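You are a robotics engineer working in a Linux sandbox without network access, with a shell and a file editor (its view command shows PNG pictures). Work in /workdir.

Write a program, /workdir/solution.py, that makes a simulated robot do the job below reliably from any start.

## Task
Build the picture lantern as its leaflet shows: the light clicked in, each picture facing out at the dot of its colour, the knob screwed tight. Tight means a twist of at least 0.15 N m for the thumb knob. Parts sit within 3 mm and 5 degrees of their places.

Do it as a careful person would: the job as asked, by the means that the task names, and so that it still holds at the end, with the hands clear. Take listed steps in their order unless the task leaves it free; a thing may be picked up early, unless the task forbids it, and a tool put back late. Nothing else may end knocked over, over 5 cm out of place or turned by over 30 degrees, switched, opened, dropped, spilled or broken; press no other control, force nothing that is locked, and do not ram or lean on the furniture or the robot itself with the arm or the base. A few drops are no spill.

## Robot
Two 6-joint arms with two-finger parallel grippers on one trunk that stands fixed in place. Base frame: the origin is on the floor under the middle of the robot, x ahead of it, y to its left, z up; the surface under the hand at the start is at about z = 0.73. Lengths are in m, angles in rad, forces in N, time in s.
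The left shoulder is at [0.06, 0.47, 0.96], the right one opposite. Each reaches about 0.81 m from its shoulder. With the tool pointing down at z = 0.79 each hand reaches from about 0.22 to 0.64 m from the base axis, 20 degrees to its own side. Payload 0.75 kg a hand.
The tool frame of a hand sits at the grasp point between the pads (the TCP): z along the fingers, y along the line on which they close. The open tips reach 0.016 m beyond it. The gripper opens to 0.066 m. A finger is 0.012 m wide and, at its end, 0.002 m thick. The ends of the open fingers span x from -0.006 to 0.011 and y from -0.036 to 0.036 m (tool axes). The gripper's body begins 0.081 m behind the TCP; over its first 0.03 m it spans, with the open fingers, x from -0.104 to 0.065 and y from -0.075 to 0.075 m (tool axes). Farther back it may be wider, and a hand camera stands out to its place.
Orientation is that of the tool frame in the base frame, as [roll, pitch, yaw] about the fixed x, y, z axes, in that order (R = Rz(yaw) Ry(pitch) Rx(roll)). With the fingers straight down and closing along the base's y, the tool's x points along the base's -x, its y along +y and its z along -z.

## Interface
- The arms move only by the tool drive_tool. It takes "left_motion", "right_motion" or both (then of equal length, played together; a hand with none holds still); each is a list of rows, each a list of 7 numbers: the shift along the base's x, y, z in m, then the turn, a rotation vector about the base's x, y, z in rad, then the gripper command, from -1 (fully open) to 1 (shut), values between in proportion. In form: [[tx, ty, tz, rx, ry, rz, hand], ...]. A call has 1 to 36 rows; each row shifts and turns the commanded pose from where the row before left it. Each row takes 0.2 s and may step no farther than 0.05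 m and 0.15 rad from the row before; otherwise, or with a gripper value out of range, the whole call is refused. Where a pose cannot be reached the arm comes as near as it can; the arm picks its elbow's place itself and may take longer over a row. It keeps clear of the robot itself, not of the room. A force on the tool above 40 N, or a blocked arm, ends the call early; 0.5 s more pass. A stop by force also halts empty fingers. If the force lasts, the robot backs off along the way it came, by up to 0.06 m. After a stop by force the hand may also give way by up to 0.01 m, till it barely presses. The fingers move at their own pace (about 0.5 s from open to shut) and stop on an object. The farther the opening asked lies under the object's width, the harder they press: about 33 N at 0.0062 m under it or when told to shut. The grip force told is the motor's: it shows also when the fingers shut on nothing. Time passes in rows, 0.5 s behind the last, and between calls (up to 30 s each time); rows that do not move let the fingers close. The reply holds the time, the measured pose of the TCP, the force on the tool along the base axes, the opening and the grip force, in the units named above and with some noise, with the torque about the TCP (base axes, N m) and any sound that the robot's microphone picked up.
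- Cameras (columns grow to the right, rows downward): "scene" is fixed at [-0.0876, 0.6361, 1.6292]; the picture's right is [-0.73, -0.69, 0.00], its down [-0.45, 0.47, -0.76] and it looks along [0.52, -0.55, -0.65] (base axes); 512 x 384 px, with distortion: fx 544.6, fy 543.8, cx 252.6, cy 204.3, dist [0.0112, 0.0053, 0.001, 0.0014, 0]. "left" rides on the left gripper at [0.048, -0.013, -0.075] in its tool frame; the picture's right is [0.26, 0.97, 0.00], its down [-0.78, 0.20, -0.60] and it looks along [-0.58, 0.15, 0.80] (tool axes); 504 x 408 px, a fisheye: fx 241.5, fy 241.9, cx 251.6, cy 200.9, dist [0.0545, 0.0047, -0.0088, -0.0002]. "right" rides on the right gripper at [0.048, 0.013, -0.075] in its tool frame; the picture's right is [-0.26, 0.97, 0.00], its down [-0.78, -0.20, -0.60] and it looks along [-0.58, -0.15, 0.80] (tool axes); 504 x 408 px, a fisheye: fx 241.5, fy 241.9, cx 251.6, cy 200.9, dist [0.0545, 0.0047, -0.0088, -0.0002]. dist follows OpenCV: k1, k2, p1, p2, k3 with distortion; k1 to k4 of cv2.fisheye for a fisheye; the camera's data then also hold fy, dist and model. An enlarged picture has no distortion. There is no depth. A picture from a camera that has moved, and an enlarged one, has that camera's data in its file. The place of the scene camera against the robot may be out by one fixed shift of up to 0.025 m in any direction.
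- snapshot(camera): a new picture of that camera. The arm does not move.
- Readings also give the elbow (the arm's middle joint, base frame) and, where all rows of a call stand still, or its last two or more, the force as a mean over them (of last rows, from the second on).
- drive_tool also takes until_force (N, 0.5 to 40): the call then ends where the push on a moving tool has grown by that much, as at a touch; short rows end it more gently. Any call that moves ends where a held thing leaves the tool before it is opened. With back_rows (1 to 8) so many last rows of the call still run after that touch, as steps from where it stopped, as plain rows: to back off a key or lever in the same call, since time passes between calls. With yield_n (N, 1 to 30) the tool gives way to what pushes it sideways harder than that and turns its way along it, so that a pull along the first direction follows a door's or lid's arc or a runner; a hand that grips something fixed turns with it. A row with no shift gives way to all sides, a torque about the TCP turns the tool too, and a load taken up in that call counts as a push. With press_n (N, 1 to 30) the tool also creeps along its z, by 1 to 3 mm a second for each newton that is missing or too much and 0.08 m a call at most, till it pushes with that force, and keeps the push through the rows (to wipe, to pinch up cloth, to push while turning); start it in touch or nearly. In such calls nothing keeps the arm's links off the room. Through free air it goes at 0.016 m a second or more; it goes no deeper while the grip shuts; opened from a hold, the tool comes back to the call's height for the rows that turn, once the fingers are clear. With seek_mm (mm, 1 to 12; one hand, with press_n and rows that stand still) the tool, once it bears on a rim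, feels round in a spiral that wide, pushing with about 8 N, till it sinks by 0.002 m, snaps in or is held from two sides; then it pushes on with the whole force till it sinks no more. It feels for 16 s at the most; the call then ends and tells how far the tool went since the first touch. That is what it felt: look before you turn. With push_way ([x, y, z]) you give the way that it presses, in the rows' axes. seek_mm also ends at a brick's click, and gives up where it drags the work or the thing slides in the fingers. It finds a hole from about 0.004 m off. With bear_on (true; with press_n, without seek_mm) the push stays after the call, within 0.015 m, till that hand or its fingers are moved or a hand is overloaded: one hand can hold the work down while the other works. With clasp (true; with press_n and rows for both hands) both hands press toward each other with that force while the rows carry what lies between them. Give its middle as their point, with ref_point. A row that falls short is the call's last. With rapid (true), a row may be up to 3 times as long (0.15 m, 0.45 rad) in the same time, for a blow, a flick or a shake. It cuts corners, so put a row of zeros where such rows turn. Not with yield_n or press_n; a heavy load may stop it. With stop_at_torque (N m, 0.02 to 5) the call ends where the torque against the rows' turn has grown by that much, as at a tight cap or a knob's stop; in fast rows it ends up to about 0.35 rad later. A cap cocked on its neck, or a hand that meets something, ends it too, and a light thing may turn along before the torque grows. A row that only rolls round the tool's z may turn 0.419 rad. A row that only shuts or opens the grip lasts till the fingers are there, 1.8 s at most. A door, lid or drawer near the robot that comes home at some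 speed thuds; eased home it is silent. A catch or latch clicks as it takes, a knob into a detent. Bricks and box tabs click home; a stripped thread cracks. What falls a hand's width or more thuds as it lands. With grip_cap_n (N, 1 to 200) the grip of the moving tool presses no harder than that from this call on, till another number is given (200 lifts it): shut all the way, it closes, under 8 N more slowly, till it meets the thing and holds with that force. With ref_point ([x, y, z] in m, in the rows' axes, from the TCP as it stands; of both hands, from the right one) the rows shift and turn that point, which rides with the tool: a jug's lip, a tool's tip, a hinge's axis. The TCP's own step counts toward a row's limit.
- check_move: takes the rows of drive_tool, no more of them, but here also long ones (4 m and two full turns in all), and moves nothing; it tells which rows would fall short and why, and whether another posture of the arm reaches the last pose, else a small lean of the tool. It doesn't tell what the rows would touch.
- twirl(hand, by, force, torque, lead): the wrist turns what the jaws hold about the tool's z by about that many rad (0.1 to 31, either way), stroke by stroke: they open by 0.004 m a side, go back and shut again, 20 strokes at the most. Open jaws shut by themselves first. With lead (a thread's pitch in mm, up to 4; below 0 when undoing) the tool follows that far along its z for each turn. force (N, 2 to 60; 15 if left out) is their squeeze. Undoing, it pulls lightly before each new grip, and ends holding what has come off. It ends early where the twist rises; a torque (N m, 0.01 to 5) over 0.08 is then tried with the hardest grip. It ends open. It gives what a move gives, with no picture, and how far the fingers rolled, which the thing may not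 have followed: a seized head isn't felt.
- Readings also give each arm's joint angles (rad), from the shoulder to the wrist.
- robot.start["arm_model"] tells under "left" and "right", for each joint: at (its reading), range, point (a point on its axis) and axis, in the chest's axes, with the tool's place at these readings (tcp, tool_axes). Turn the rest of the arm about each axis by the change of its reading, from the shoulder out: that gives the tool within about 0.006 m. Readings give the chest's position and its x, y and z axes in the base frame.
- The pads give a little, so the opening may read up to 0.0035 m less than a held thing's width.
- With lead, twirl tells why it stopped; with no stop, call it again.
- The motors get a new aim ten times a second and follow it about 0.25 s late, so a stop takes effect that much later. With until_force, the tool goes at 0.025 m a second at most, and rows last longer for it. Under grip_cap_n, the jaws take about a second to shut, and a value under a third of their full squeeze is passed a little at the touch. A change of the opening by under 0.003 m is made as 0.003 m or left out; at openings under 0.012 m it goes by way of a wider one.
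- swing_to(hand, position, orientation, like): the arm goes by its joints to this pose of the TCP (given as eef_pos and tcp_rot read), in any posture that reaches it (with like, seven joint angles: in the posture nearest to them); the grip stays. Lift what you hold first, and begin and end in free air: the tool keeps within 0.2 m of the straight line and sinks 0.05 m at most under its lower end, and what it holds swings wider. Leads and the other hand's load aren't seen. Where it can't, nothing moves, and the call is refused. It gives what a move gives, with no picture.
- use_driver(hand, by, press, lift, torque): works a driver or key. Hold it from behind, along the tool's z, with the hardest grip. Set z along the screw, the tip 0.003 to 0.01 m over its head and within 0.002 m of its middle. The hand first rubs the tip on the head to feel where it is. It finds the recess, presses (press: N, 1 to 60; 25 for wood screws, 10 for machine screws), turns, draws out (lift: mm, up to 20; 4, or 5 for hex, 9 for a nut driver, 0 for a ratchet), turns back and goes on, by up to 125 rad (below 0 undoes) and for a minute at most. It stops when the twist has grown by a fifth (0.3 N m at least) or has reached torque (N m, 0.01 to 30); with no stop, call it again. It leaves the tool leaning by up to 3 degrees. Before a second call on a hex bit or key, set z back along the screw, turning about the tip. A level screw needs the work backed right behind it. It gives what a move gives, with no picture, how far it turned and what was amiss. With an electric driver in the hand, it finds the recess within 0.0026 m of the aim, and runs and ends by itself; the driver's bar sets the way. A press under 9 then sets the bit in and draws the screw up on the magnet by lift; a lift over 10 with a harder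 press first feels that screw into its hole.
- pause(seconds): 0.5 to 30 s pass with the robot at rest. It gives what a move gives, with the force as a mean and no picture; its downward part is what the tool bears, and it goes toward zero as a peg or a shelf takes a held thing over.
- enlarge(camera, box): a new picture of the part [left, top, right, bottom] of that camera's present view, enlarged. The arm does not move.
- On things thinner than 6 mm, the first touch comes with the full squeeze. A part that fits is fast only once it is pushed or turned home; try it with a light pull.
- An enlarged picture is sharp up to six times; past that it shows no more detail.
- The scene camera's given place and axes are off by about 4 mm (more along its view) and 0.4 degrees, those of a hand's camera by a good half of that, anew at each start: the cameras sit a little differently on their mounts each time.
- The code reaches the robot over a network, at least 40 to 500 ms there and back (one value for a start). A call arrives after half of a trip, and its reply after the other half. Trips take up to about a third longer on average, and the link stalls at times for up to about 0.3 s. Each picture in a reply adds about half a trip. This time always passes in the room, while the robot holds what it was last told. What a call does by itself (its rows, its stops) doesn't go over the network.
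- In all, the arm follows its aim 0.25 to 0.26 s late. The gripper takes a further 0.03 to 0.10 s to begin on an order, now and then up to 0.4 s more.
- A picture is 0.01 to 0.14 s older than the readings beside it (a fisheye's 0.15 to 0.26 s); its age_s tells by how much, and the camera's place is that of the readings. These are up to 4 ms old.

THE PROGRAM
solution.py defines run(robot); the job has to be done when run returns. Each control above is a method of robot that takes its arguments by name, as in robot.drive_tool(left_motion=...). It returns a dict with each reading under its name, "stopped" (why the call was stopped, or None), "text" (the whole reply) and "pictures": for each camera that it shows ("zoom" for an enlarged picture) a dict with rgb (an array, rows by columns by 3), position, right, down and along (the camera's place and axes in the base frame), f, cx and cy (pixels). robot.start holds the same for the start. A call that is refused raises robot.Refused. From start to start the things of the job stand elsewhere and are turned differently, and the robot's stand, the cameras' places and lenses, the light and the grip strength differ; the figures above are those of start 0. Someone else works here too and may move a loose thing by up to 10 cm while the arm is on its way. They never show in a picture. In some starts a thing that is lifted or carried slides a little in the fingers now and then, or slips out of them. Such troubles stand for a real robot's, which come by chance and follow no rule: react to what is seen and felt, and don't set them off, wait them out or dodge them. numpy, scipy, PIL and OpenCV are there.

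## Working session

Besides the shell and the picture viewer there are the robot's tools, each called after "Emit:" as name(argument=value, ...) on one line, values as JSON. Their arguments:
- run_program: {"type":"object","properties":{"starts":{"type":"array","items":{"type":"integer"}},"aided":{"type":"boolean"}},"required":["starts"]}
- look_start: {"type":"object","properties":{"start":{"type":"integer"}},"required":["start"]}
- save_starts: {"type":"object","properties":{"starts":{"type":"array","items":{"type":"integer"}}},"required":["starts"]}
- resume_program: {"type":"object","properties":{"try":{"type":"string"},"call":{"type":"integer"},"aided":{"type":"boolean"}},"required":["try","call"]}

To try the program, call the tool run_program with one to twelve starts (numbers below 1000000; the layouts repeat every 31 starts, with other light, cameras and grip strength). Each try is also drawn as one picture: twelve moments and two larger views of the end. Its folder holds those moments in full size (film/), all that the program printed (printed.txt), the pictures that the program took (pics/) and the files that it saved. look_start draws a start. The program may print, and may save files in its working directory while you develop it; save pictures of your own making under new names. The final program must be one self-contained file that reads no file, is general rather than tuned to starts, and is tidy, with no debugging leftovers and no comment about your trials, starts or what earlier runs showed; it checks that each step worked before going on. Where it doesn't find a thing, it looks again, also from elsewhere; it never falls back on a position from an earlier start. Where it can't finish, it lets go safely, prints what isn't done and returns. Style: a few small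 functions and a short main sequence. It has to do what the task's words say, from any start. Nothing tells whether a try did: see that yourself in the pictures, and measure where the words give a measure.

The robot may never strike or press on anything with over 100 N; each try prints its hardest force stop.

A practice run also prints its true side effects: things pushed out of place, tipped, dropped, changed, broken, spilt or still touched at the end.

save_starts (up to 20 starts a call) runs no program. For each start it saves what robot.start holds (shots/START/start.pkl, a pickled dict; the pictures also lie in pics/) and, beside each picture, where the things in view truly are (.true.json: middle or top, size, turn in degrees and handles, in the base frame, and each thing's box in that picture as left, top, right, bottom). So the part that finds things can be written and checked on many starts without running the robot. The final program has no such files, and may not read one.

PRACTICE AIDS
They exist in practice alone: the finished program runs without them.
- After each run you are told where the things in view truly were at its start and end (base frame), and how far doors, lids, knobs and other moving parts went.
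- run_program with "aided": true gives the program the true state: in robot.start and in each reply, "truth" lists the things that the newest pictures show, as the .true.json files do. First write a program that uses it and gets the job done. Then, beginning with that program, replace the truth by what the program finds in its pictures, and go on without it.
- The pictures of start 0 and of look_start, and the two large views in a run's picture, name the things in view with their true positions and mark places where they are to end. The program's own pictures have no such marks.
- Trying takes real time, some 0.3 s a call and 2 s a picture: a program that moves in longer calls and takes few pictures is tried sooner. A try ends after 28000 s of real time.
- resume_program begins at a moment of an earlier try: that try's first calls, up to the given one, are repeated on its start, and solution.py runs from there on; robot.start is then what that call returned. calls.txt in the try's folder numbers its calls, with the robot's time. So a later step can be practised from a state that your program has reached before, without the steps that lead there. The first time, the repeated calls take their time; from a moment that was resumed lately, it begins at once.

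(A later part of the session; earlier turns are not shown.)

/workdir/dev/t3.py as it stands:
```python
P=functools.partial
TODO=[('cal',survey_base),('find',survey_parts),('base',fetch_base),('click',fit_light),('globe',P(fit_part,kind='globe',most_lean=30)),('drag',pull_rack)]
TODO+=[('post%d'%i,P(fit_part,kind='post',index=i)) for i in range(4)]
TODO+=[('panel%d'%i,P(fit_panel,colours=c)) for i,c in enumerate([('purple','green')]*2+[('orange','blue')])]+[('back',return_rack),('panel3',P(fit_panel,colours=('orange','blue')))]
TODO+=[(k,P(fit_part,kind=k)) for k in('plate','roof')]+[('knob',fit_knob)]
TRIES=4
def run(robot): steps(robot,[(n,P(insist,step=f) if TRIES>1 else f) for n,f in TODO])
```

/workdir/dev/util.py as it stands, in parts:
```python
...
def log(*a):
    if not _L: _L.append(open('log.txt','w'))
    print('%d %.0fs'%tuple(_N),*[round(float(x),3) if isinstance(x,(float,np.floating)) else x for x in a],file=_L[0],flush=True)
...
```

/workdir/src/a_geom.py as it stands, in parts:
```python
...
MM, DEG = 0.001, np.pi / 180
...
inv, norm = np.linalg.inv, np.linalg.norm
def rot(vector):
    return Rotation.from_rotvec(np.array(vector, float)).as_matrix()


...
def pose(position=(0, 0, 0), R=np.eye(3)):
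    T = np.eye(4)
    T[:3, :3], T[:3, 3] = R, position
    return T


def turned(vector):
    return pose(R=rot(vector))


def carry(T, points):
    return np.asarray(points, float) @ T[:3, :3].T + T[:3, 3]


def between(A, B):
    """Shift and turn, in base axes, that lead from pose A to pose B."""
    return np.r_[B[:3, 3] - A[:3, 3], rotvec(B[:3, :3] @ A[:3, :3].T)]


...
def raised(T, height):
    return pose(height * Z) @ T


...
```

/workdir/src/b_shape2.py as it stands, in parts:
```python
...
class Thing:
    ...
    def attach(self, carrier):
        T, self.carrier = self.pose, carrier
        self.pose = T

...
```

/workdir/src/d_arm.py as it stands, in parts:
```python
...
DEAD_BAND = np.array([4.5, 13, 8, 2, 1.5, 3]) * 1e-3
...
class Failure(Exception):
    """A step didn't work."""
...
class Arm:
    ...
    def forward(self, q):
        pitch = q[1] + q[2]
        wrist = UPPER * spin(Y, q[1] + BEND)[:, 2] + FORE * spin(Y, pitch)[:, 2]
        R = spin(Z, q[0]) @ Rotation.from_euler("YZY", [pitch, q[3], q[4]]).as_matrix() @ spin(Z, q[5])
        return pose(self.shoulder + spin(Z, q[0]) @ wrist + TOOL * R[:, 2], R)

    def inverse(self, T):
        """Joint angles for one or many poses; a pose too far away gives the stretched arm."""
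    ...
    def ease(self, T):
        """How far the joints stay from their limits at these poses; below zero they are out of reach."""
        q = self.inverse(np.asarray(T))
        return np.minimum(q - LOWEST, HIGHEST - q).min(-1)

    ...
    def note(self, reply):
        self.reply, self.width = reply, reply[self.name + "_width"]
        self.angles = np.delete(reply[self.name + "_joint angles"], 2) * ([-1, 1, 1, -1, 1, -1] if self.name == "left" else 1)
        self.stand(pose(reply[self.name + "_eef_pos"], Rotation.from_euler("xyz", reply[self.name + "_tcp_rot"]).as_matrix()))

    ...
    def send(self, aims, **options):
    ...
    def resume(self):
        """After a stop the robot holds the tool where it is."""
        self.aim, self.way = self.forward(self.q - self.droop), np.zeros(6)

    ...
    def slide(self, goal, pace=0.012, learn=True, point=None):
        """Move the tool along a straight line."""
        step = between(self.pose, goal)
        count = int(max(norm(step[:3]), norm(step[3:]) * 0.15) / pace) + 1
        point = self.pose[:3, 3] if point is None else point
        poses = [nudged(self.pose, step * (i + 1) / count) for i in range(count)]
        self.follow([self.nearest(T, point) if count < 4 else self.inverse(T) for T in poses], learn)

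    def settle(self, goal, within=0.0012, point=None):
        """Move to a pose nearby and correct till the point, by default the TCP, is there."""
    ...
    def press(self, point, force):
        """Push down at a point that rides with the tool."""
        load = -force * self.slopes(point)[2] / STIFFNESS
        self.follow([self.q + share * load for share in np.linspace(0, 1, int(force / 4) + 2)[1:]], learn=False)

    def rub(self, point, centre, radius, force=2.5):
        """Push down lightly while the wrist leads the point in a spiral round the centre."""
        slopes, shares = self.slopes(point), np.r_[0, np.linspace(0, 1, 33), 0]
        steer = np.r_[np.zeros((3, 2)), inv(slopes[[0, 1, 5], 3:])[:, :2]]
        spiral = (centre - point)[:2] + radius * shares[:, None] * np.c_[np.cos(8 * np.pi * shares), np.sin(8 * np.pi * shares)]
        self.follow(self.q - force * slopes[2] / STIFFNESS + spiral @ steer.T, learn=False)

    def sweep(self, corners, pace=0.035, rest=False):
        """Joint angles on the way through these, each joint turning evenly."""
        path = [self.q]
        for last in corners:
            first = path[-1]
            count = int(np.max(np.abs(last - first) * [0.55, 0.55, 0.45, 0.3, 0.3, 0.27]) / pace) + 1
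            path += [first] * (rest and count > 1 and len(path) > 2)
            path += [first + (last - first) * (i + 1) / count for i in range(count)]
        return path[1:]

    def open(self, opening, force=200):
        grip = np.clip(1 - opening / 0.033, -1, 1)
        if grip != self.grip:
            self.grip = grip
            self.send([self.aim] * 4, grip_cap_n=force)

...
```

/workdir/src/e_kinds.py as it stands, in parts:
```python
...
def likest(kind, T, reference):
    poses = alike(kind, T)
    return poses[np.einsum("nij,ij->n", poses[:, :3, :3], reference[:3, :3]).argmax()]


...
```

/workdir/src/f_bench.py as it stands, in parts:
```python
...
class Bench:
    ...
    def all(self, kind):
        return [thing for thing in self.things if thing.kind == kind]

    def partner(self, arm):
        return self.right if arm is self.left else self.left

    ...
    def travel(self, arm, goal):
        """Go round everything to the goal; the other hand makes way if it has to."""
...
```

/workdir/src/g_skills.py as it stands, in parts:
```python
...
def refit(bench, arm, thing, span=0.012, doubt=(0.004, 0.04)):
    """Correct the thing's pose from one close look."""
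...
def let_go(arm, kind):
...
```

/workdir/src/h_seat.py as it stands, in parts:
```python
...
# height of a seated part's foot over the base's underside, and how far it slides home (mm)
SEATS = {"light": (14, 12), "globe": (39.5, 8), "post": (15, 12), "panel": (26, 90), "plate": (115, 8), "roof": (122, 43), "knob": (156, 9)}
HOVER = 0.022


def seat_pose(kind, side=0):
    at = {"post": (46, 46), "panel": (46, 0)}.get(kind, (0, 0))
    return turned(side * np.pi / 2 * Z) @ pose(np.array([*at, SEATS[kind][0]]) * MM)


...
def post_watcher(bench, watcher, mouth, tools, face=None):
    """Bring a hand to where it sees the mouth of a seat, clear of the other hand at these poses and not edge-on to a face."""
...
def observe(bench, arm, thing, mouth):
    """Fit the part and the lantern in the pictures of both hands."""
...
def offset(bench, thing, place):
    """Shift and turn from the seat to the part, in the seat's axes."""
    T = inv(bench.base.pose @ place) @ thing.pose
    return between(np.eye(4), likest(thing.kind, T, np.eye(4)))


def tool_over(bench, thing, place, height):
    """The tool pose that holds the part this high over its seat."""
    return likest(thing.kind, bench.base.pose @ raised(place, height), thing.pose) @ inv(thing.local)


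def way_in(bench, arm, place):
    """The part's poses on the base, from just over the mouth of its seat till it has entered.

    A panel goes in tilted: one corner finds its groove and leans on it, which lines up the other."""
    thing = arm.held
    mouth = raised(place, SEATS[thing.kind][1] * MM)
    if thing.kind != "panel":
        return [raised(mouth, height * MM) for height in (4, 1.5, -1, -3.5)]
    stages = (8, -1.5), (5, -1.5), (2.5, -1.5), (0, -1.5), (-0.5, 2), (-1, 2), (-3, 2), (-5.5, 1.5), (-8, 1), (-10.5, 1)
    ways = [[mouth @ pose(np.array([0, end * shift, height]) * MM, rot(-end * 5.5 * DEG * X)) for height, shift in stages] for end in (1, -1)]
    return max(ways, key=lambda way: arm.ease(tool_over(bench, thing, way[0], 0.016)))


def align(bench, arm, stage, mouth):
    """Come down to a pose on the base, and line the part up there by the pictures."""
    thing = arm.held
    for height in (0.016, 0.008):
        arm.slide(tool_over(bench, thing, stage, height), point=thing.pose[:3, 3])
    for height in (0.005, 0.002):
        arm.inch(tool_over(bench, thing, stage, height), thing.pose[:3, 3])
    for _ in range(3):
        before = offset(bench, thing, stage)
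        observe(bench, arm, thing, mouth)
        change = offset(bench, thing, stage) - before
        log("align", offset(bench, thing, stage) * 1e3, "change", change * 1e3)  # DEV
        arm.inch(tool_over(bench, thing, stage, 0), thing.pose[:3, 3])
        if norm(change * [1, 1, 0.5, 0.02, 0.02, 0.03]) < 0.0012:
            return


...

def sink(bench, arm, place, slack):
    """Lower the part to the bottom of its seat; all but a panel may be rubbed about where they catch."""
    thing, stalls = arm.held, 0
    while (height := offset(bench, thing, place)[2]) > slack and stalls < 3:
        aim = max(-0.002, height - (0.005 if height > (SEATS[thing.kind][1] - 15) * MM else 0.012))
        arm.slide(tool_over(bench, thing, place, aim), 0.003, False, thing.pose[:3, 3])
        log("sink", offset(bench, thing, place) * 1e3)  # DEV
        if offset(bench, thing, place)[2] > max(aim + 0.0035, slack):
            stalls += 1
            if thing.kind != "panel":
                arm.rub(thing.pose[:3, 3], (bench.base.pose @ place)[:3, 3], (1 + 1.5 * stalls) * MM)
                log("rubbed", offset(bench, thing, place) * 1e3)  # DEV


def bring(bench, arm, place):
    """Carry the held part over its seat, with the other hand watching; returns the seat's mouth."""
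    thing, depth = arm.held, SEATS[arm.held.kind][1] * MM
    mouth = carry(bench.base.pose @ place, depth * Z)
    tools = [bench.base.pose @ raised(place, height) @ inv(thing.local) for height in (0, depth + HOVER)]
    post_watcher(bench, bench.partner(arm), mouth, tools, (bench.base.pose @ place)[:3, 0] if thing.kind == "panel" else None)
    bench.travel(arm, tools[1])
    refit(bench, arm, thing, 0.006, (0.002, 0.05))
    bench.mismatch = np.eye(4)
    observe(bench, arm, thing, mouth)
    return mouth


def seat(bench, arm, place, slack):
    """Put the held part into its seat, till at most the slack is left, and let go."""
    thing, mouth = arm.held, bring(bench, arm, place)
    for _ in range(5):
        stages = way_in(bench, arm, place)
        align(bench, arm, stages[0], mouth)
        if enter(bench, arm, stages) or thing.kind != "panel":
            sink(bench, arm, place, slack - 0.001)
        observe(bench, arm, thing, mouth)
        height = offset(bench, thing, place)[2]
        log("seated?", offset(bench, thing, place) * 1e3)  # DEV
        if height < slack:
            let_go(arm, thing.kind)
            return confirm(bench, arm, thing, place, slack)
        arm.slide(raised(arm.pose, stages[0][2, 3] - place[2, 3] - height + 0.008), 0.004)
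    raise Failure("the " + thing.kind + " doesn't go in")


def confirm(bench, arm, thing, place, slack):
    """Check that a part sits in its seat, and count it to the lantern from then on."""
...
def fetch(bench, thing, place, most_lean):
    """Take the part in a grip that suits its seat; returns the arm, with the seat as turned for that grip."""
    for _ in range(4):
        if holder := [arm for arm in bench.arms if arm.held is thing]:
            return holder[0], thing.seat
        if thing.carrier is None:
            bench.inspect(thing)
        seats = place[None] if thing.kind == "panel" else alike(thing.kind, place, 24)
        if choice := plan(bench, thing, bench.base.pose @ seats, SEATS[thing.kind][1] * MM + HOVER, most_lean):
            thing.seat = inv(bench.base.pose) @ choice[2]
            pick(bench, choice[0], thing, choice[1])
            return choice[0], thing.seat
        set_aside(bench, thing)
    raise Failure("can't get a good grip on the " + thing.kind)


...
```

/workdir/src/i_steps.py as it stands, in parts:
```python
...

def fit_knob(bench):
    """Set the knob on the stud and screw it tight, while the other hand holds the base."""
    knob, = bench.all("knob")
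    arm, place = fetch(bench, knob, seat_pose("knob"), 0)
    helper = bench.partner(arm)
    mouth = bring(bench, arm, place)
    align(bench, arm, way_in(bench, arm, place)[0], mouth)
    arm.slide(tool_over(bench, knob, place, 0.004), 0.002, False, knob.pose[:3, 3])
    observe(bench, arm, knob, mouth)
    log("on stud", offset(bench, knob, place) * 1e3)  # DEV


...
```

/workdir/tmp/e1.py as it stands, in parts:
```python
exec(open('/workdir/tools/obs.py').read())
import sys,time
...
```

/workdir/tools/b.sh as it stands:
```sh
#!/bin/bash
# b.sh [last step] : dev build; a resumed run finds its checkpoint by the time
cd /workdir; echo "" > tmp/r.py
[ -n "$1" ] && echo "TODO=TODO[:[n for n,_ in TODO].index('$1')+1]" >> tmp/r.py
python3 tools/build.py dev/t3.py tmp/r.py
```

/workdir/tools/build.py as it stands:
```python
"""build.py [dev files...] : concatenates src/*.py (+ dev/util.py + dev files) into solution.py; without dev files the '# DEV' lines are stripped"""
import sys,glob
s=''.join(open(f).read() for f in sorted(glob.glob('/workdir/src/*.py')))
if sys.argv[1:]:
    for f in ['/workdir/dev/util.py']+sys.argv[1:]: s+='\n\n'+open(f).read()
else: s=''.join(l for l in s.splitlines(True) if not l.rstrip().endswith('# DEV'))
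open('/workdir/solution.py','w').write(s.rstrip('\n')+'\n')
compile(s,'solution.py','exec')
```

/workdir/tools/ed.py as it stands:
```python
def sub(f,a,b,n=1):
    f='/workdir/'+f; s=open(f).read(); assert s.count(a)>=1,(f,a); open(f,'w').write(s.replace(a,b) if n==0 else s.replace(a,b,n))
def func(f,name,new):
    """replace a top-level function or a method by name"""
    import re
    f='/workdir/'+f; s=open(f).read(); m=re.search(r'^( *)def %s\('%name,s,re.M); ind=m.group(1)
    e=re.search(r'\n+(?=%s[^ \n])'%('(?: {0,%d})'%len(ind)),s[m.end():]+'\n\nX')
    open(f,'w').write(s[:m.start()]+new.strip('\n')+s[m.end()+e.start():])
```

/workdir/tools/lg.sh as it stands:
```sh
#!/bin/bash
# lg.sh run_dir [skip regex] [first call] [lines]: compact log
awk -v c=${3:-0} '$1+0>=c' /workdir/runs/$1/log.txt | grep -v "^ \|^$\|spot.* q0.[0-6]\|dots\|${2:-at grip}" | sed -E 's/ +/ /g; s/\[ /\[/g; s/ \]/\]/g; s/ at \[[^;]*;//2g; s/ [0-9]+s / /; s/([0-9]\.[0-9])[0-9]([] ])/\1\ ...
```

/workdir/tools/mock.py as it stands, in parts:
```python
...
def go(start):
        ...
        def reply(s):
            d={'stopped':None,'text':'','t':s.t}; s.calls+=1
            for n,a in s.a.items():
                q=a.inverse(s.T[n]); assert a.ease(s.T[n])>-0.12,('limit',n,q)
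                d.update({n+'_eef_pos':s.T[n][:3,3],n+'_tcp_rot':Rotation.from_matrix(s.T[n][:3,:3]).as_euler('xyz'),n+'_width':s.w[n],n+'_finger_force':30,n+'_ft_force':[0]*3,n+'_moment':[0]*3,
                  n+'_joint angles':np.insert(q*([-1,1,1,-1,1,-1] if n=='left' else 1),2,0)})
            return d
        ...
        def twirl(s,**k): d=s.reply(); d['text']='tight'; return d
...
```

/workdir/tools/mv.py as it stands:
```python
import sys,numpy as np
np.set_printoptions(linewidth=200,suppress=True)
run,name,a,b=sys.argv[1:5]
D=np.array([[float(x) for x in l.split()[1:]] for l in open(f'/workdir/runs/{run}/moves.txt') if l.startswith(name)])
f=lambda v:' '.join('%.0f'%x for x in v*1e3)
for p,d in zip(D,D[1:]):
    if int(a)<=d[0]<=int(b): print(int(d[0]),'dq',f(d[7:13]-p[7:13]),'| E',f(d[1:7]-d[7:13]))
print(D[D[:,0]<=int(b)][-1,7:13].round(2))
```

```bash
cd /workdir; python3 - <<'E'
import sys; sys.path.insert(0,'/workdir/tools')
from ed import *
func('src/d_arm.py','inch','''
    def inch(self, goal, point, drop):
        """One small step down, in which the wrist alone steers the point sideways to where the goal has it."""
        at, slopes, before = pose(carry(inv(self.pose), point)), self.slopes(point), self.q
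        miss = between(self.pose @ at, goal @ at)
        turn = np.linalg.lstsq(slopes[[0, 1, 5], 3:], 0.6 * miss[[0, 1, 5]], rcond=0.02)[0]
        self.send([self.forward(self.inverse(raised(self.aim, -drop - slopes[2, 3:] @ turn)) + np.r_[0, 0, 0, turn])] * 2)
        self.way = np.where(np.abs(self.q - before) > 0.004, np.sign(self.q - before), self.way)
        self.droop = self.q - self.inverse(self.aim) + DEAD_BAND * self.way
''')
func('src/h_seat.py','way_in','''
def way_in(bench, arm, place):
    """The part's pose on the base for each height over the mouth of its seat.

    A panel goes in tilted: one corner finds its groove and leans on it, which lines up the other."""
    def stage(end, height):
        shift = np.interp(height / MM, (-7, -5, 1.5, 2.5), (1, 2, 2, -1.5)) * MM
        return raised(place, depth(arm.held) + height) @ pose(end * shift * Y, rot(-end * 5.5 * DEG * X))

    ends = (1, -1) if arm.held.kind == "panel" else (0,)
    return functools.partial(stage, max(ends, key=lambda end: arm.ease(tool_over(bench, arm.held, stage(end, HOVER)))))
''')
func('src/h_seat.py','tool_over','''
def tool_over(bench, thing, place, height=0.0):
    """The tool pose that holds the part this high over a place on the base."""
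    return likest(thing.kind, bench.base.pose @ raised(place, height), thing.pose) @ inv(thing.local)
''')
func('src/h_seat.py','align','''
def align(bench, arm, stage, mouth):
    """Bring the part to a pose on the base, till the pictures agree with the readings."""
    thing = arm.held
    for _ in range(3):
        arm.slide(tool_over(bench, thing, stage), point=thing.pose[:3, 3])
        before = offset(bench, thing, stage)
        observe(bench, arm, thing, mouth)
        change = offset(bench, thing, stage) - before
        log("align", offset(bench, thing, stage) * 1e3, "change", change * 1e3)  # DEV
        if norm(change * [1, 1, 0.5, 0.02, 0.02, 0.03]) < 0.0015 and norm(before[:2]) < 0.004:
            return
''')
func('src/h_seat.py','enter','''
def enter(bench, arm, place, mouth):
    """Line the part up over its seat and inch it into the mouth; tells whether it went in without catching."""
    thing, stage, heights = arm.held, way_in(bench, arm, place), [1, 1, 1]
    inside = -0.009 if thing.kind == "panel" else -0.004
    align(bench, arm, stage(0.015 if thing.kind == "panel" else 0.012), mouth)
    while (height := offset(bench, thing, place)[2] - depth(thing)) > inside:
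        log("enter", height * 1e3, offset(bench, thing, stage(height))[[0, 1, 3, 4]] * 1e3)  # DEV
        if height > heights[-3] - 0.0015 or len(heights) > 18:
            return False
        heights.append(height)
        arm.inch(tool_over(bench, thing, stage(height)), thing.pose[:3, 3], 0.0024)
    return True
''')
func('src/h_seat.py','sink','''
def sink(bench, arm, place, slack):
    """Lower the part to the bottom of its seat; all but a panel may be rubbed about where they catch."""
    thing, stalls = arm.held, 0
    while (height := offset(bench, thing, place)[2]) > slack and stalls < 3:
        aim = max(-0.002 - 0.002 * stalls, height - (0.007 if height > depth(thing) - 0.014 else 0.012))
        arm.slide(tool_over(bench, thing, place, aim), 0.003, False, thing.pose[:3, 3])
        log("sink", offset(bench, thing, place) * 1e3)  # DEV
        if offset(bench, thing, place)[2] > max(height - 0.0012, slack):
            stalls += 1
            if thing.kind != "panel":
                arm.rub(thing.pose[:3, 3], (bench.base.pose @ place)[:3, 3], (1 + 1.5 * stalls) * MM)
                log("rubbed", offset(bench, thing, place) * 1e3)  # DEV
''')
func('src/h_seat.py','bring','''
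def bring(bench, arm, place):
    """Carry the held part over its seat, with the other hand watching; returns the seat's mouth."""
    thing, target = arm.held, bench.base.pose @ place
    mouth = carry(target, depth(thing) * Z)
    tools = [raised(target, height) @ inv(thing.local) for height in (0, depth(thing) + HOVER)]
    post_watcher(bench, bench.partner(arm), mouth, tools, target[:3, 0] if thing.kind == "panel" else None)
    bench.travel(arm, tools[1])
    refit(bench, arm, thing, 0.006, (0.002, 0.05))
    bench.mismatch = np.eye(4)
    observe(bench, arm, thing, mouth)
    return mouth
''')
func('src/h_seat.py','seat','''
def seat(bench, arm, place, slack):
    """Put the held part into its seat, till at most the slack is left, and let go."""
    thing, mouth = arm.held, bring(bench, arm, place)
    for _ in range(5):
        if enter(bench, arm, place, mouth) or thing.kind != "panel":
            sink(bench, arm, place, slack - 0.001)
        observe(bench, arm, thing, mouth)
        height = offset(bench, thing, place)[2]
        log("seated?", offset(bench, thing, place) * 1e3)  # DEV
        if height < slack:
            let_go(arm, thing.kind)
            return confirm(bench, arm, thing, place, slack)
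        arm.slide(raised(arm.pose, depth(thing) + HOVER - height), 0.004)
    raise Failure("the " + thing.kind + " doesn't go in")
''')
sub('src/h_seat.py','''"plate": (115, 8), "roof": (122, 43), "knob": (156, 9)}
HOVER = 0.022
''','''"plate": (116.3, 8), "roof": (123.3, 28), "knob": (157.3, 9)}
HOVER = 0.025


def depth(thing):
    return SEATS[thing.kind][1] * MM
''')
sub('src/h_seat.py','SEATS[thing.kind][1] * MM + HOVER','depth(thing) + HOVER')
func('src/i_steps.py','fit_knob','''
def fit_knob(bench):
    """Set the knob on the stud and screw it tight, while the other hand holds the base."""
    knob, = bench.all("knob")
    arm, place = fetch(bench, knob, seat_pose("knob"), 0)
    mouth = bring(bench, arm, place)
    enter(bench, arm, place, mouth)
    observe(bench, arm, knob, mouth)
    log("on stud", offset(bench, knob, place) * 1e3)  # DEV
    bench.knob = arm, place, mouth
''')
E
cat >> dev/t3.py <<'E'
def exp_knob(bench):
    arm,place,mouth=bench.knob; knob=arm.held; w=bench.partner(arm)
    for by,tq in ((8,None),(20,None),(25,None),(6,0.25)):
        r=arm.robot.twirl(hand=arm.name,by=by,lead=1.25,**({'torque':tq} if tq else {})); arm.note(r); arm.resume(); arm.grip=arm.width/-0.033+1
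        log('twirl',by,r['text'],r['stopped'])
        knob.attach(bench.base); arm.held=None; b=bench.base.pose
        observe(bench,arm,knob,mouth); log('knob',offset(bench,knob,place)*1e3,'tool',carry(inv(bench.base.pose@place),arm.pose[:3,3])*1e3,between(b,bench.base.pose)*1e3)
TODO+=[('exp',exp_knob)]
E
tools/b.sh knob; python3 tools/mock.py 8; tools/b.sh
```

```text
start 8: done
   calls 538 pics 198 t 1005 cpu 7
```

Emit:
resume_program(try="024_start15", call=1005)

```text
start 15: the program ran to its end; ended at 1963 s after 56 calls; force stops 0; side effects: none; picture: runs/026_start15/film.png
truly, at the start (base frame, m): lantern base middle [0.59, 0.029, 0.743], turned -82.0 degrees; corner post middle [0.501, 0.371, 0.79], turned -95.0 degrees; corner post middle [0.496, 0.311, 0.79], turned -95.0 degrees; corner post middle [0.491, 0.252, 0.79], turned -95.0 degrees; corner post middle [0.487, 0.192, 0.79], turned -95.0 degrees; blue picture panel middle [0.641, 0.33, 0.779], turned -95.0 degrees; orange picture panel middle [0.569, 0.336, 0.779], turned -95.0 degrees; green picture panel middle [0.559, 0.216, 0.779], turned -95.0 degrees; purple picture panel middle [0.631, 0.21, 0.779], turned -95.0 degrees; light globe middle [0.423, -0.035, 0.751], turned 161.0 degrees; ceiling plate middle [0.556, -0.176, 0.772], turned 141.0 degrees; lantern roof middle [0.611, -0.362, 0.764], turned -149.0 degrees; light module middle [0.49, -0.335, 0.752], turned 180.0 degrees; thumb knob middle [0.422, -0.235, 0.739], turned 12.0 degrees; lantern roof board middle [0.56, -0.245, 0.738], turned -90.0 degrees; lantern wall board middle [0.564, 0.276, 0.738], turned -95.0 degrees
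truly, at the end (base frame, m): lantern base middle [0.299, 0.032, 0.743], turned -92.0 degrees; corner post middle [0.367, -0.119, 0.739], turned -163.0 degrees; corner post middle [0.264, -0.149, 0.739], turned -13.0 degrees; corner post middle [0.255, 0.079, 0.799], turned 178.0 degrees; corner post middle [0.347, 0.076, 0.799], turned 178.0 degrees; blue picture panel middle [0.199, 0.03, 0.748], turned -92.0 degrees; orange picture panel middle [0.3, -0.15, 0.744], turned -66.0 degrees; green picture panel middle [0.445, -0.001, 0.731], turned 124.0 degrees; purple picture panel middle [0.301, 0.077, 0.8], turned 178.0 degrees; light globe middle [0.299, 0.033, 0.791], turned 115.0 degrees; ceiling plate middle [0.362, -0.089, 0.778], turned -172.0 degrees; lantern roof middle [0.362, -0.089, 0.777], turned -81.0 degrees; light module middle [0.299, 0.032, 0.761], turned -145.0 degrees; thumb knob middle [0.362, -0.092, 0.81], turned 157.0 degrees; lantern wall board middle [0.549, 0.297, 0.738], turned -101.0 degrees; lantern roof board middle [0.56, -0.245, 0.738], turned -90.0 degrees
resume (2.0, -24, '024_start15', 'roof')
trying again: lost sight of the knob
FAILED in exp AttributeError("'NoneType' object has no attribute 'attach'")
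```

```bash
cd /workdir; tools/lg.sh 026_start15 "inspect\|refit\|grip\|observe" 0 60; grep -A25 " twirl " runs/026_start15/log.txt | grep -v "^[0-9]" | grep -v "^left_\|^chest\|elbow" | head -30 | cut -c1-300; grep " twirl " runs/026_start15/log.txt | cut -c1-400
```

```text
1012 plan knob right 0.384 2.561 0.037
1024 shut 25.4 31.7 [-0.3 -1.4 -0.1 2.9 7.4 -2.6]
1038 align [-0.6 -1.5 -0.7 3.1 4.0 8.6] change [0.1 0.5 -0.0 4.7 -0.4 16.6]
1038 enter 11.253 [-0.6 -1.5 3.1 4.0]
1039 enter 5.835 [-0.8 -0.4 8.4 2.2]
1040 enter 5.517 [-0.6 -0.9 7.0 0.9]
1041 enter 2.923 [0.0 -0.2 10.5 -2.7]
1042 enter 0.743 [-0.1 0.0 10.5 -2.7]
1043 enter -1.912 [-0.1 0.3 15.0 -7.3]
1044 enter -2.854 [-0.0 -0.6 10.8 -7.3]
1045 enter -2.951 [0.0 -1.2 6.5 -8.7]
1046 enter -2.967 [0.1 -1.2 6.4 -12.9]
1048 on stud [-0.3 0.0 5.7 -1.1 -0.8 -0.5]
1048 CHECKPOINT knob 1048
1049 STOPPED the arm has no room for the strokes
1049 twirl 8 t: 1825.5
left_eef_pos: [0.1978, 0.1887, 0.9912]
left_tcp_rot: [3.046, 0.803, 1.913]
left_ft_force: [0.5, 0.4, 0.2]
left_moment: [0.01, 0.01, 0.0]
left_width: 0.0659
left_finger_force: 0.0
left_joint angles: [1.134, -0.553, 0.0, 2.525, -0.08, 0.365, 0.009]
left_elbow: [0.0149, 0.5671, 1.246]
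right_eef_pos: [0.2978, 0.0329, 0.9096]
right_tcp_rot: [-3.118, -0.01, 1.199]
right_ft_force: [3.1, 7.3, 1.3]
right_moment: [-0.05, 0.09, 0.1]
right_width: 0.0265
right_finger_force: 15.7
right_joint angles: [1.121, 0.791, 0.0, 0.845, 0.026, 1.497, 3.0]
right_elbow: [0.1709, -0.2399, 1.129]
chest position: [0.0002, -0.0001, 0.9601]
chest axes: [[1.0, 0.0, 0.0], [0.0, 1.0, 0.0], [0.0, 0.0, 1.0]]
fingers rolled: 3.56
strokes: 6
stopped: the arm has no room for the strokes the arm has no room for the strokes
1051 knob [-1.3 0.9 4.4 40.5 -0.1 3.9] tool [-3.4 0.6 20.2] [-0.1 0.4 0.0 -17.3 -4.5 0.0]
1052 STOPPED the arm has no room for the strokes
1052 twirl 20 t: 1864.9
left_eef_pos: [0.1977, 0.1887, 0.9914]
left_tcp_rot: [3.046, 0.803, 1.915]
left_ft_force: [-0.2, -0.5, -1.0]
left_moment: [-0.02, -0.02, -0.0]
left_width: 0.0659
left_finger_force: 0.1
left_joint angles: [1.134, -0.555, 0.0, 2.525, -0.08, 0.365, 0.009]
left_elbow: [0.0149, 0.5671, 1.246]
right_eef_pos: [0.2991, 0.0322, 0.9131]
right_tcp_rot: [-3.121, -0.016, 1.615]
right_ft_force: [-0.4, -0.3, 0.2]
right_moment: [0.04, -0.08, 0.0]
right_width: 0.0261
right_finger_force: 30.7
right_joint angles: [1.117, 0.794, 0.0, 0.826, 0.026, 1.517, 2.642]
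right_elbow: [0.1721, -0.24, 1.128]
chest position: [0.0002, -0.0001, 0.9601]
chest axes: [[1.0, 0.0, 0.0], [0.0, 1.0, 0.0], [0.0, 0.0, 1.0]]
fingers rolled: 0.314
strokes: 3
right_eef_pos: [0.2978, 0.0329, 0.9096]
right_tcp_rot: [-3.118, -0.01, 1.199]
right_ft_force: [3.1, 7.3, 1.3]
right_moment: [-0.05, 0.09, 0.11]
right_width: 0.0265
right_finger_force: 15.7
right_joint angles: [1.121, 0.791, 0.0, 0.845, 0.026, 1.497, 3.06]
fingers rolled: 3.56
strokes: 6
stopped: the arm has no room for the strokes the arm has no room for the strokes
right_eef_pos: [0.2991, 0.0322, 0.9131]
right_tcp_rot: [-3.121, -0.016, 1.615]
right_ft_force: [-0.4, -0.3, 0.2]
right_moment: [0.04, -0.08, 0.05]
right_width: 0.0261
right_finger_force: 30.7
right_joint angles: [1.117, 0.794, 0.0, 0.826, 0.026, 1.517, 2.642]
fingers rolled: 0.314
strokes: 3
stopped: the arm has no room for the strokes the arm has no room for the strokes
right_eef_pos: [0.298, 0.0331, 0.8843]
right_tcp_rot: [-3.105, -0.021, 1.634]
right_ft_force: [-1.0, -1.6, -0.3]
right_mean force: [-0.96, -1.82, -0.24]
right_moment: [-0.02, -0.08, 0.02]
right_width: 0.0
right_finger_force: 24.4
right_joint angles: [1.114, 0.815, 0.0, 0.887, 0.042, 1.442, 2.615]
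fingers rolled: 0.209
strokes: 2
1049 1826s twirl 8 t: 1825.5
1052 1865s twirl 20 t: 1864.9
1055 1951s twirl 25 t: 1951.0
1061 1963s twirl 8 t: 1963.1
```

```bash
cd /workdir; tail -22 runs/026_start15/calls.txt | cut -c1-220; python3 tools/mv.py 026_start15 right 1046 1046; grep "^10[45][0-9].* knob \|^10[56].*STOP\|^105.*observe" runs/026_start15/log.txt | sed -E 's/ +/ /g; s/ at \[[^;]*;//3g'| cut -c1-200; ls runs/026_start15/film runs/026_start15/o | tr '\n' ' '
```

```text
1040 1761.4 s drive_tool
1041 1762.7 s drive_tool
1042 1764.0 s drive_tool
1043 1765.4 s drive_tool
1044 1766.9 s drive_tool
1045 1768.2 s drive_tool
1046 1769.5 s drive_tool
1047 1769.9 s enlarge
1048 1770.5 s enlarge
1049 1825.5 s twirl
1050 1825.9 s enlarge
1051 1826.5 s enlarge
1052 1864.9 s twirl
1053 1865.2 s enlarge
1054 1865.8 s enlarge
1055 1951.0 s twirl
1056 1951.6 s snapshot
1057 1952.2 s enlarge
1058 1955.7 s drive_tool
1059 1957.7 s drive_tool
1060 1960.3 s drive_tool
1061 1963.1 s twirl
1046 dq -1 -3 5 3 -5 0 | E -13 48 -91 33 90 2
[ 1.12  0.76  0.9   0.01  1.45 -0.07]
1048 1770s observe [1047, 1048] knob q0.89 at [294.5 29.5 895.7] tilt 2.5 yaw 114.2; base q0.85 at [290.3 35.5 732.8] tilt 2.5 yaw 8.3; post q0.87 post q0.91 post q0.77 post q0.00 panel q0.00 panel q0
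1048 1770s CHECKPOINT knob 1048
1051 1826s observe [1050, 1051] knob q0.85 at [293.1 31.5 894.5] tilt 3.3 yaw -65.5; base q0.86 at [290.1 35.9 732.8] tilt 1.5 yaw 8.3; post q0.90 post q0.90 post q-0.03 post q0.00 panel q0.00 panel q
1051 1826s knob [-1.34 0.97 4.48 40.52 -0.13 3.93] tool [-3.41 0.6 20.29] [ -0.17 0.4 0.06 -17.34 -4.52 0.01]
1052 1865s STOPPED the arm has no room for the strokes
1054 1865s observe [1053, 1054] knob q0.88 at [294.2 33.4 895.4] tilt 3.2 yaw -66.2; base q0.85 at [290.4 37.7 734.1] tilt 1.4 yaw 7.6; post q0.91 post q0.92 post q-0.05 post q0.00 panel q0.00 panel q
1054 1865s knob [-2.22 0.62 4.12 37.14 -0.41 3.45] tool [-6.76 1.16 22.94] [ 0.25 1.88 1.24 -4.96 1.39 -11.22]
1055 1951s STOPPED the grip shut on nothing
1057 1951s observe [1056, 1057] knob q0.35 at [290.6 32.5 887.1] tilt 6.2 yaw -66.2; base q0.09 at [293.9 36.2 733.9] tilt 1.7 yaw 7.9; post q0.73 post q0.46 post q-0.22 post q0.00 panel q0.00 panel q
1061 1963s STOPPED the jaws are shut, and hold nothing
runs/026_start15/film: 00_828s.png 01_919s.png 02_969s.png 03_1076s.png 04_1134s.png 05_1260s.png 06_1328s.png 07_1473s.png 08_1552s.png 09_1724s.png 10_1826s.png 11_1963s.png  runs/026_start15/o: 1012_inspect_knob_1.pkl 1012_inspect_knob_1.png 1017_refit_knob_2.pkl 1017_refit_knob_2.png 1019_refit_knob_3.pkl 1019_refit_knob_3.png 1027_refit_knob_4.pkl 1027_refit_knob_4.png 1030_refit_base_5.pkl 1030_refit_base_5.png 1033_refit_knob_6.pkl 1033_refit_knob_6.png 1035_observe_knob_7.pkl 1035_observe_knob_7.png 1038_observe_knob_8.pkl 1038_observe_knob_8.png 1048_observe_knob_9.pkl 1048_observe_knob_9.png 1051_observe_knob_10.pkl 1051_observe_knob_10.png 1054_observe_knob_11.pkl 1054_observe_knob_11.png 1057_observe_knob_12.pkl 1057_observe_knob_12.png 
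```

View /workdir/runs/026_start15/film.png

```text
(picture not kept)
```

```bash
cd /workdir; for r in 019_start15 019_start8; do for a in right left; do echo $r $a; python3 tools/mv.py $r $a 0 2000 | grep dq | awk '{n++; if (n%14==0) printf "%s:%s,%s,%s,%s,%s,%s  ", $1,$11,$12,$13,$14,$15,$16}'; echo; done; grep STOPPED runs/$r/log.txt; done
```

```text
019_start15 right
61:1,-13,-0,-5,-13,11  111:-3,-7,-10,6,-10,2  129:-5,-37,-6,-1,-11,7  146:5,-21,-10,-4,1,10  212:-6,-7,-1,1,-6,-1  235:-4,33,11,-7,19,6  255:3,-2,0,-6,-6,8  279:-2,-39,-9,-6,-1,12  533:-6,-6,5,-1,-1,13  
019_start15 left
39:5,-8,-24,-1,9,1  82:0,-11,-19,-0,2,-1  163:-40,-26,3,-4,-3,-11  179:-0,-37,-8,-1,3,-6  283:-2,-14,-3,7,-5,-20  300:-2,-4,-19,-1,2,-6  325:-5,-11,-13,1,-7,-8  348:-1,-3,-8,1,5,-9  373:2,-3,-4,6,-8,-5  393:-5,-28,-18,5,-0,-8  420:1,-6,4,6,-2,-10  440:-8,-25,-26,8,12,-20  467:-8,-44,-11,3,-3,-11  487:-5,-1,-21,-1,15,-11  512:-6,9,-6,0,13,-8  541:-8,3,-22,1,10,-15  
019_start8 right
52:-4,-6,-14,6,-5,1  102:6,-6,-11,-1,1,13  120:7,-2,3,-2,-5,9  164:-3,-4,9,18,-10,-14  189:2,-10,-3,3,-1,11  209:6,20,17,3,-2,5  229:2,-5,4,-4,-5,11  288:-0,-24,7,22,-8,-19  
019_start8 left
31:1,-40,11,-0,-12,0  134:-7,-20,1,-2,-9,-5  149:-9,-28,3,3,1,-18  261:-1,-9,6,-6,-3,-5  278:-8,-11,8,1,-4,-7  307:-4,-29,-10,-4,-6,-1  329:-0,-7,-1,-2,-6,-4  351:-0,-9,-8,-3,-3,5  372:2,-9,-19,1,-4,-5  397:-2,-36,-14,-3,-2,-2  422:-3,-8,5,-4,-13,9  443:-3,-4,-11,3,4,-9  467:4,-4,-10,1,-0,7  495:-7,-32,-16,-1,-1,-6  
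```

```bash
cd /workdir; for r in 024_start15 026_start15; do echo $r;  python3 tools/mv.py $r right 860 2000 | grep dq | awk '{n++; if (n%4==0) printf "%s:%s,%s,%s,%s,%s,%s  ", $1,$11,$12,$13,$14,$15,$16}'; echo; done; grep -c . runs/024_start15/moves.txt; grep STOP runs/024_start15/log.txt
```

```text
024_start15
873:7,-12,-7,-8,0,19  879:-4,-6,-16,-4,-5,7  884:3,-1,-12,-8,-2,9  893:-1,-18,19,-3,-19,4  900:-1,-11,2,-2,-7,8  906:-1,-17,10,3,-15,8  912:-4,-39,-11,-5,-6,10  919:4,-6,-18,-1,1,7  924:-6,-10,-11,3,-6,-5  930:6,-7,-14,-3,-2,3  934:5,-40,-8,-5,-10,12  944:2,-11,-13,-5,-6,12  950:2,-17,7,-7,-9,4  954:-6,-47,21,-0,-25,2  958:4,-5,13,-1,-5,8  964:9,-15,1,-1,-18,2  970:5,-18,-4,-6,-13,2  974:0,-12,-6,-0,-15,9  978:3,3,12,3,-0,2  984:6,-13,-7,3,-10,11  990:5,-17,2,2,-9,7  994:5,-17,4,-1,-9,13  998:5,-12,3,-0,-8,9  1006:-1,-37,-6,-1,-1,10  1011:2,-28,-7,-8,-3,13  1017:-3,-12,7,-1,-10,7  1022:6,-9,5,1,-5,9  1030:2,-13,-15,-2,-0,3  1037:1,-16,-9,-1,-2,7  
026_start15
1011:-29,-17,-5,95,-30,-101  1016:-9,17,-57,42,68,-32  1022:-19,16,-46,42,69,-35  1026:-9,-4,-51,42,69,-31  1039:-16,44,-111,34,99,-5  1043:-14,43,-103,29,94,-5  1059:-8,34,-97,31,87,5  
410
```

```bash
cd /workdir; python3 - <<'E'
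import sys; sys.path.insert(0,'/workdir/tools')
from ed import *
sub('src/d_arm.py','''    def sweep(self''','''    def roll(self, angle, **options):
        """Turn the hand about its own axis."""
        self.send([self.aim @ turned(share * angle * Z) for share in (1 / 3, 2 / 3, 1, 1)], **options)

    def sweep(self''')
sub('src/h_seat.py','''    tools = [raised(target, height) @ inv(thing.local) for height in (0, depth(thing) + HOVER)]
''','''    tools = [raised(target, height) @ inv(thing.local) for height in (0, depth(thing) + HOVER)]
    tools += [tools[0] @ turned(angle * Z) for angle in np.linspace(0.5, 5.8, 11) if thing.kind == "knob"]
''')
s=open('dev/t3.py').read(); s=s[:s.index('def exp_knob')]; open('dev/t3.py','w').write(s)
E
cat > dev/t5.py <<'E'
def exp_knob(bench):
    arm,place,mouth=bench.knob; knob=arm.held
    M=lambda:(np.array(arm.reply[arm.name+'_moment']),round(float(arm.inverse(arm.aim)[5]-arm.inverse(arm.read)[5])*1e3),np.array(arm.reply[arm.name+'_ft_force']),round(arm.width*1e3,1),arm.reply[arm.name+'_finger_force'])
    def look(tag):
        b=bench.base.pose; observe(bench,arm,knob,mouth)
        log(tag,offset(bench,knob,place)*1e3,'tool',carry(inv(bench.base.pose@place),arm.pose[:3,3])*1e3,'base turned',between(b,bench.base.pose)[5]*1e3)
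    def regrip(force,start=-2.6):
        knob.attach(None); arm.held=None; arm.open(0.045); arm.slide(raised(arm.pose,0.002)); arm.roll(start-arm.q[5]); look('open')
        G=likest('knob',bench.base.pose@place,arm.pose@turned(np.pi*X))@turned(np.pi*X); G[:3,3]=carry(knob.pose,0.0195*Z)
        arm.settle(G,0.001); log('at',between(G,arm.pose)*1e3,*M()); arm.open(0,force); arm.send([arm.aim]*6)
    regrip(5)
    for k in range(9):
        arm.press(arm.pose[:3,3],2); q=arm.q[5]
        try: arm.roll(2.6-q,stop_at_torque=0.06); log('stroke',arm.q[5]-q,*M())
        except Failure: log('stopped',arm.q[5]-q,*M()); break
        regrip(5)
    regrip(5,-1.0); arm.press(arm.pose[:3,3],2)
    for k in range(4): arm.roll(0.06); log('slip5',*M())
    look('slipped')
    for F in (2,10):
        regrip(200,-1.0); arm.press(arm.pose[:3,3],F); log('pressed',*M()); q=arm.q[5]
        for k in range(25):
            arm.roll(0.02); m=M()
            if k%2: log('tight',round((arm.q[5]-q)*1e3),*m[:2])
            if m[0][2]>0.33: break
        look('tightened')
    knob.attach(None); arm.held=None; arm.open(0.045); look('end'); arm.slide(raised(arm.pose,0.05))
TODO=[t for t in TODO if not t[0].startswith(('panel','back'))]+[('exp',exp_knob)]
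E
python3 tools/build.py dev/t3.py dev/t5.py; python3 tools/mock.py 15; tail -3 tmp/mock15/log.txt
```

```text
start 15: done
   calls 530 pics 172 t 1009 cpu 5
695 1004s tight 480 [0 0 0] -6
698 1006s tightened [ 0.01 -0.    4.2   0.59 -1.05  0.  ] tool [-0.14 -0.05 22.78] base turned 0.0
701 1007s end [ 0.01 -0.    4.2   0.59 -1.05  0.  ] tool [-0.14 -0.05 22.78] base turned 0.0
```

Emit:
resume_program(try="019_start15", call=470)

```text
start 15: the program ran to its end; ended at 1065 s after 131 calls; force stops 0; side effects: lantern knob is still touched; picture: runs/027_start15/film.png
truly, at the start (base frame, m): lantern base middle [0.59, 0.029, 0.743], turned -82.0 degrees; corner post middle [0.501, 0.371, 0.79], turned -95.0 degrees; corner post middle [0.496, 0.311, 0.79], turned -95.0 degrees; corner post middle [0.491, 0.252, 0.79], turned -95.0 degrees; corner post middle [0.487, 0.192, 0.79], turned -95.0 degrees; blue picture panel middle [0.641, 0.33, 0.779], turned -95.0 degrees; orange picture panel middle [0.569, 0.336, 0.779], turned -95.0 degrees; green picture panel middle [0.559, 0.216, 0.779], turned -95.0 degrees; purple picture panel middle [0.631, 0.21, 0.779], turned -95.0 degrees; light globe middle [0.423, -0.035, 0.751], turned 161.0 degrees; ceiling plate middle [0.556, -0.176, 0.772], turned 141.0 degrees; lantern roof middle [0.611, -0.362, 0.764], turned -149.0 degrees; light module middle [0.49, -0.335, 0.752], turned 180.0 degrees; thumb knob middle [0.422, -0.235, 0.739], turned 12.0 degrees; lantern roof board middle [0.56, -0.245, 0.738], turned -90.0 degrees; lantern wall board middle [0.564, 0.276, 0.738], turned -95.0 degrees
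truly, at the end (base frame, m): lantern base middle [0.299, 0.031, 0.743], turned -82.0 degrees; corner post middle [0.351, -0.008, 0.799], turned -172.0 degrees; corner post middle [0.26, -0.022, 0.799], turned -171.0 degrees; corner post middle [0.247, 0.07, 0.799], turned -171.0 degrees; corner post middle [0.338, 0.083, 0.799], turned -172.0 degrees; blue picture panel middle [0.601, 0.374, 0.779], turned -100.0 degrees; orange picture panel middle [0.53, 0.387, 0.779], turned -100.0 degrees; green picture panel middle [0.509, 0.269, 0.779], turned -100.0 degrees; purple picture panel middle [0.581, 0.256, 0.779], turned -100.0 degrees; light globe middle [0.299, 0.03, 0.791], turned 123.0 degrees; ceiling plate middle [0.299, 0.031, 0.871], turned -172.0 degrees; lantern roof middle [0.3, 0.03, 0.871], turned 8.0 degrees; light module middle [0.299, 0.031, 0.761], turned -134.0 degrees; thumb knob middle [0.428, -0.236, 0.96], turned 12.0 degrees; lantern roof board middle [0.56, -0.245, 0.738], turned -90.0 degrees
resume (1.0, -19, '019_start15', 'post3')
trying again: can't watch the seat
trying again: can't watch the seat
trying again: can't watch the seat
FAILED in knob Failure("can't watch the seat")
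```

```bash
cd /workdir; grep -v "^ \|^$\|inspect\|refit\|at grip\|observe\|enter\|sink" runs/027_start15/log.txt | sed -E 's/ +/ /g; s/\[ /[/g; s/ \]/]/g; s/ [0-9]+s / /; /tight |stroke|stopped|slip5|pressed/!s/([0-9]\.[0-9])[0-9]+([] ])/\1\2/g' | cut -c1-150 | head -100
```

```text
478 plan plate right 0.3 10.0 10.651
490 shut 23.0 31.9 [0.6 0.5 -0.4 -1.0 -1.8 -1.2]
505 align [-1.0 -1.2 -0.4 4.3 0.6 -3.9] change [0.4 0.0 0.4 -0.4 0.6 1.4]
518 rubbed [-1.2 0.8 1.7 -5.0 3.2 0.2]
521 seated? [-0.6 0.1 0.9 3.7 3.8 -2.9]
526 released [-0.4 0.0 1.4 4.5 -0.8 -1.1]
526 CHECKPOINT plate 526
533 plan roof right 0.1 0.2 0.238
542 shut 30.8 32.2 [-1.5 -0.8 -2.5 1.3 11.0 3.8]
556 align [-2.2 0.9 1.3 2.4 0.5 -3.9] change [0.3 0.2 0.2 0.4 -2.2 -2.4]
570 seated? [-1.0 0.5 0.7 -6.4 0.8 -1.8]
575 released [-0.9 0.6 0.8 -1.5 -0.1 -1.1]
575 CHECKPOINT roof 575
582 plan knob right 0.5 2.1 0.449
592 shut 25.4 32.2 [-0.4 -0.6 0.7 -3.4 -5.2 -2.9]
595 RETRY can't watch the seat
597 RETRY can't watch the seat
599 RETRY can't watch the seat
601 Traceback (most recent call last):
<run_path>.Failure: can't watch the seat
```

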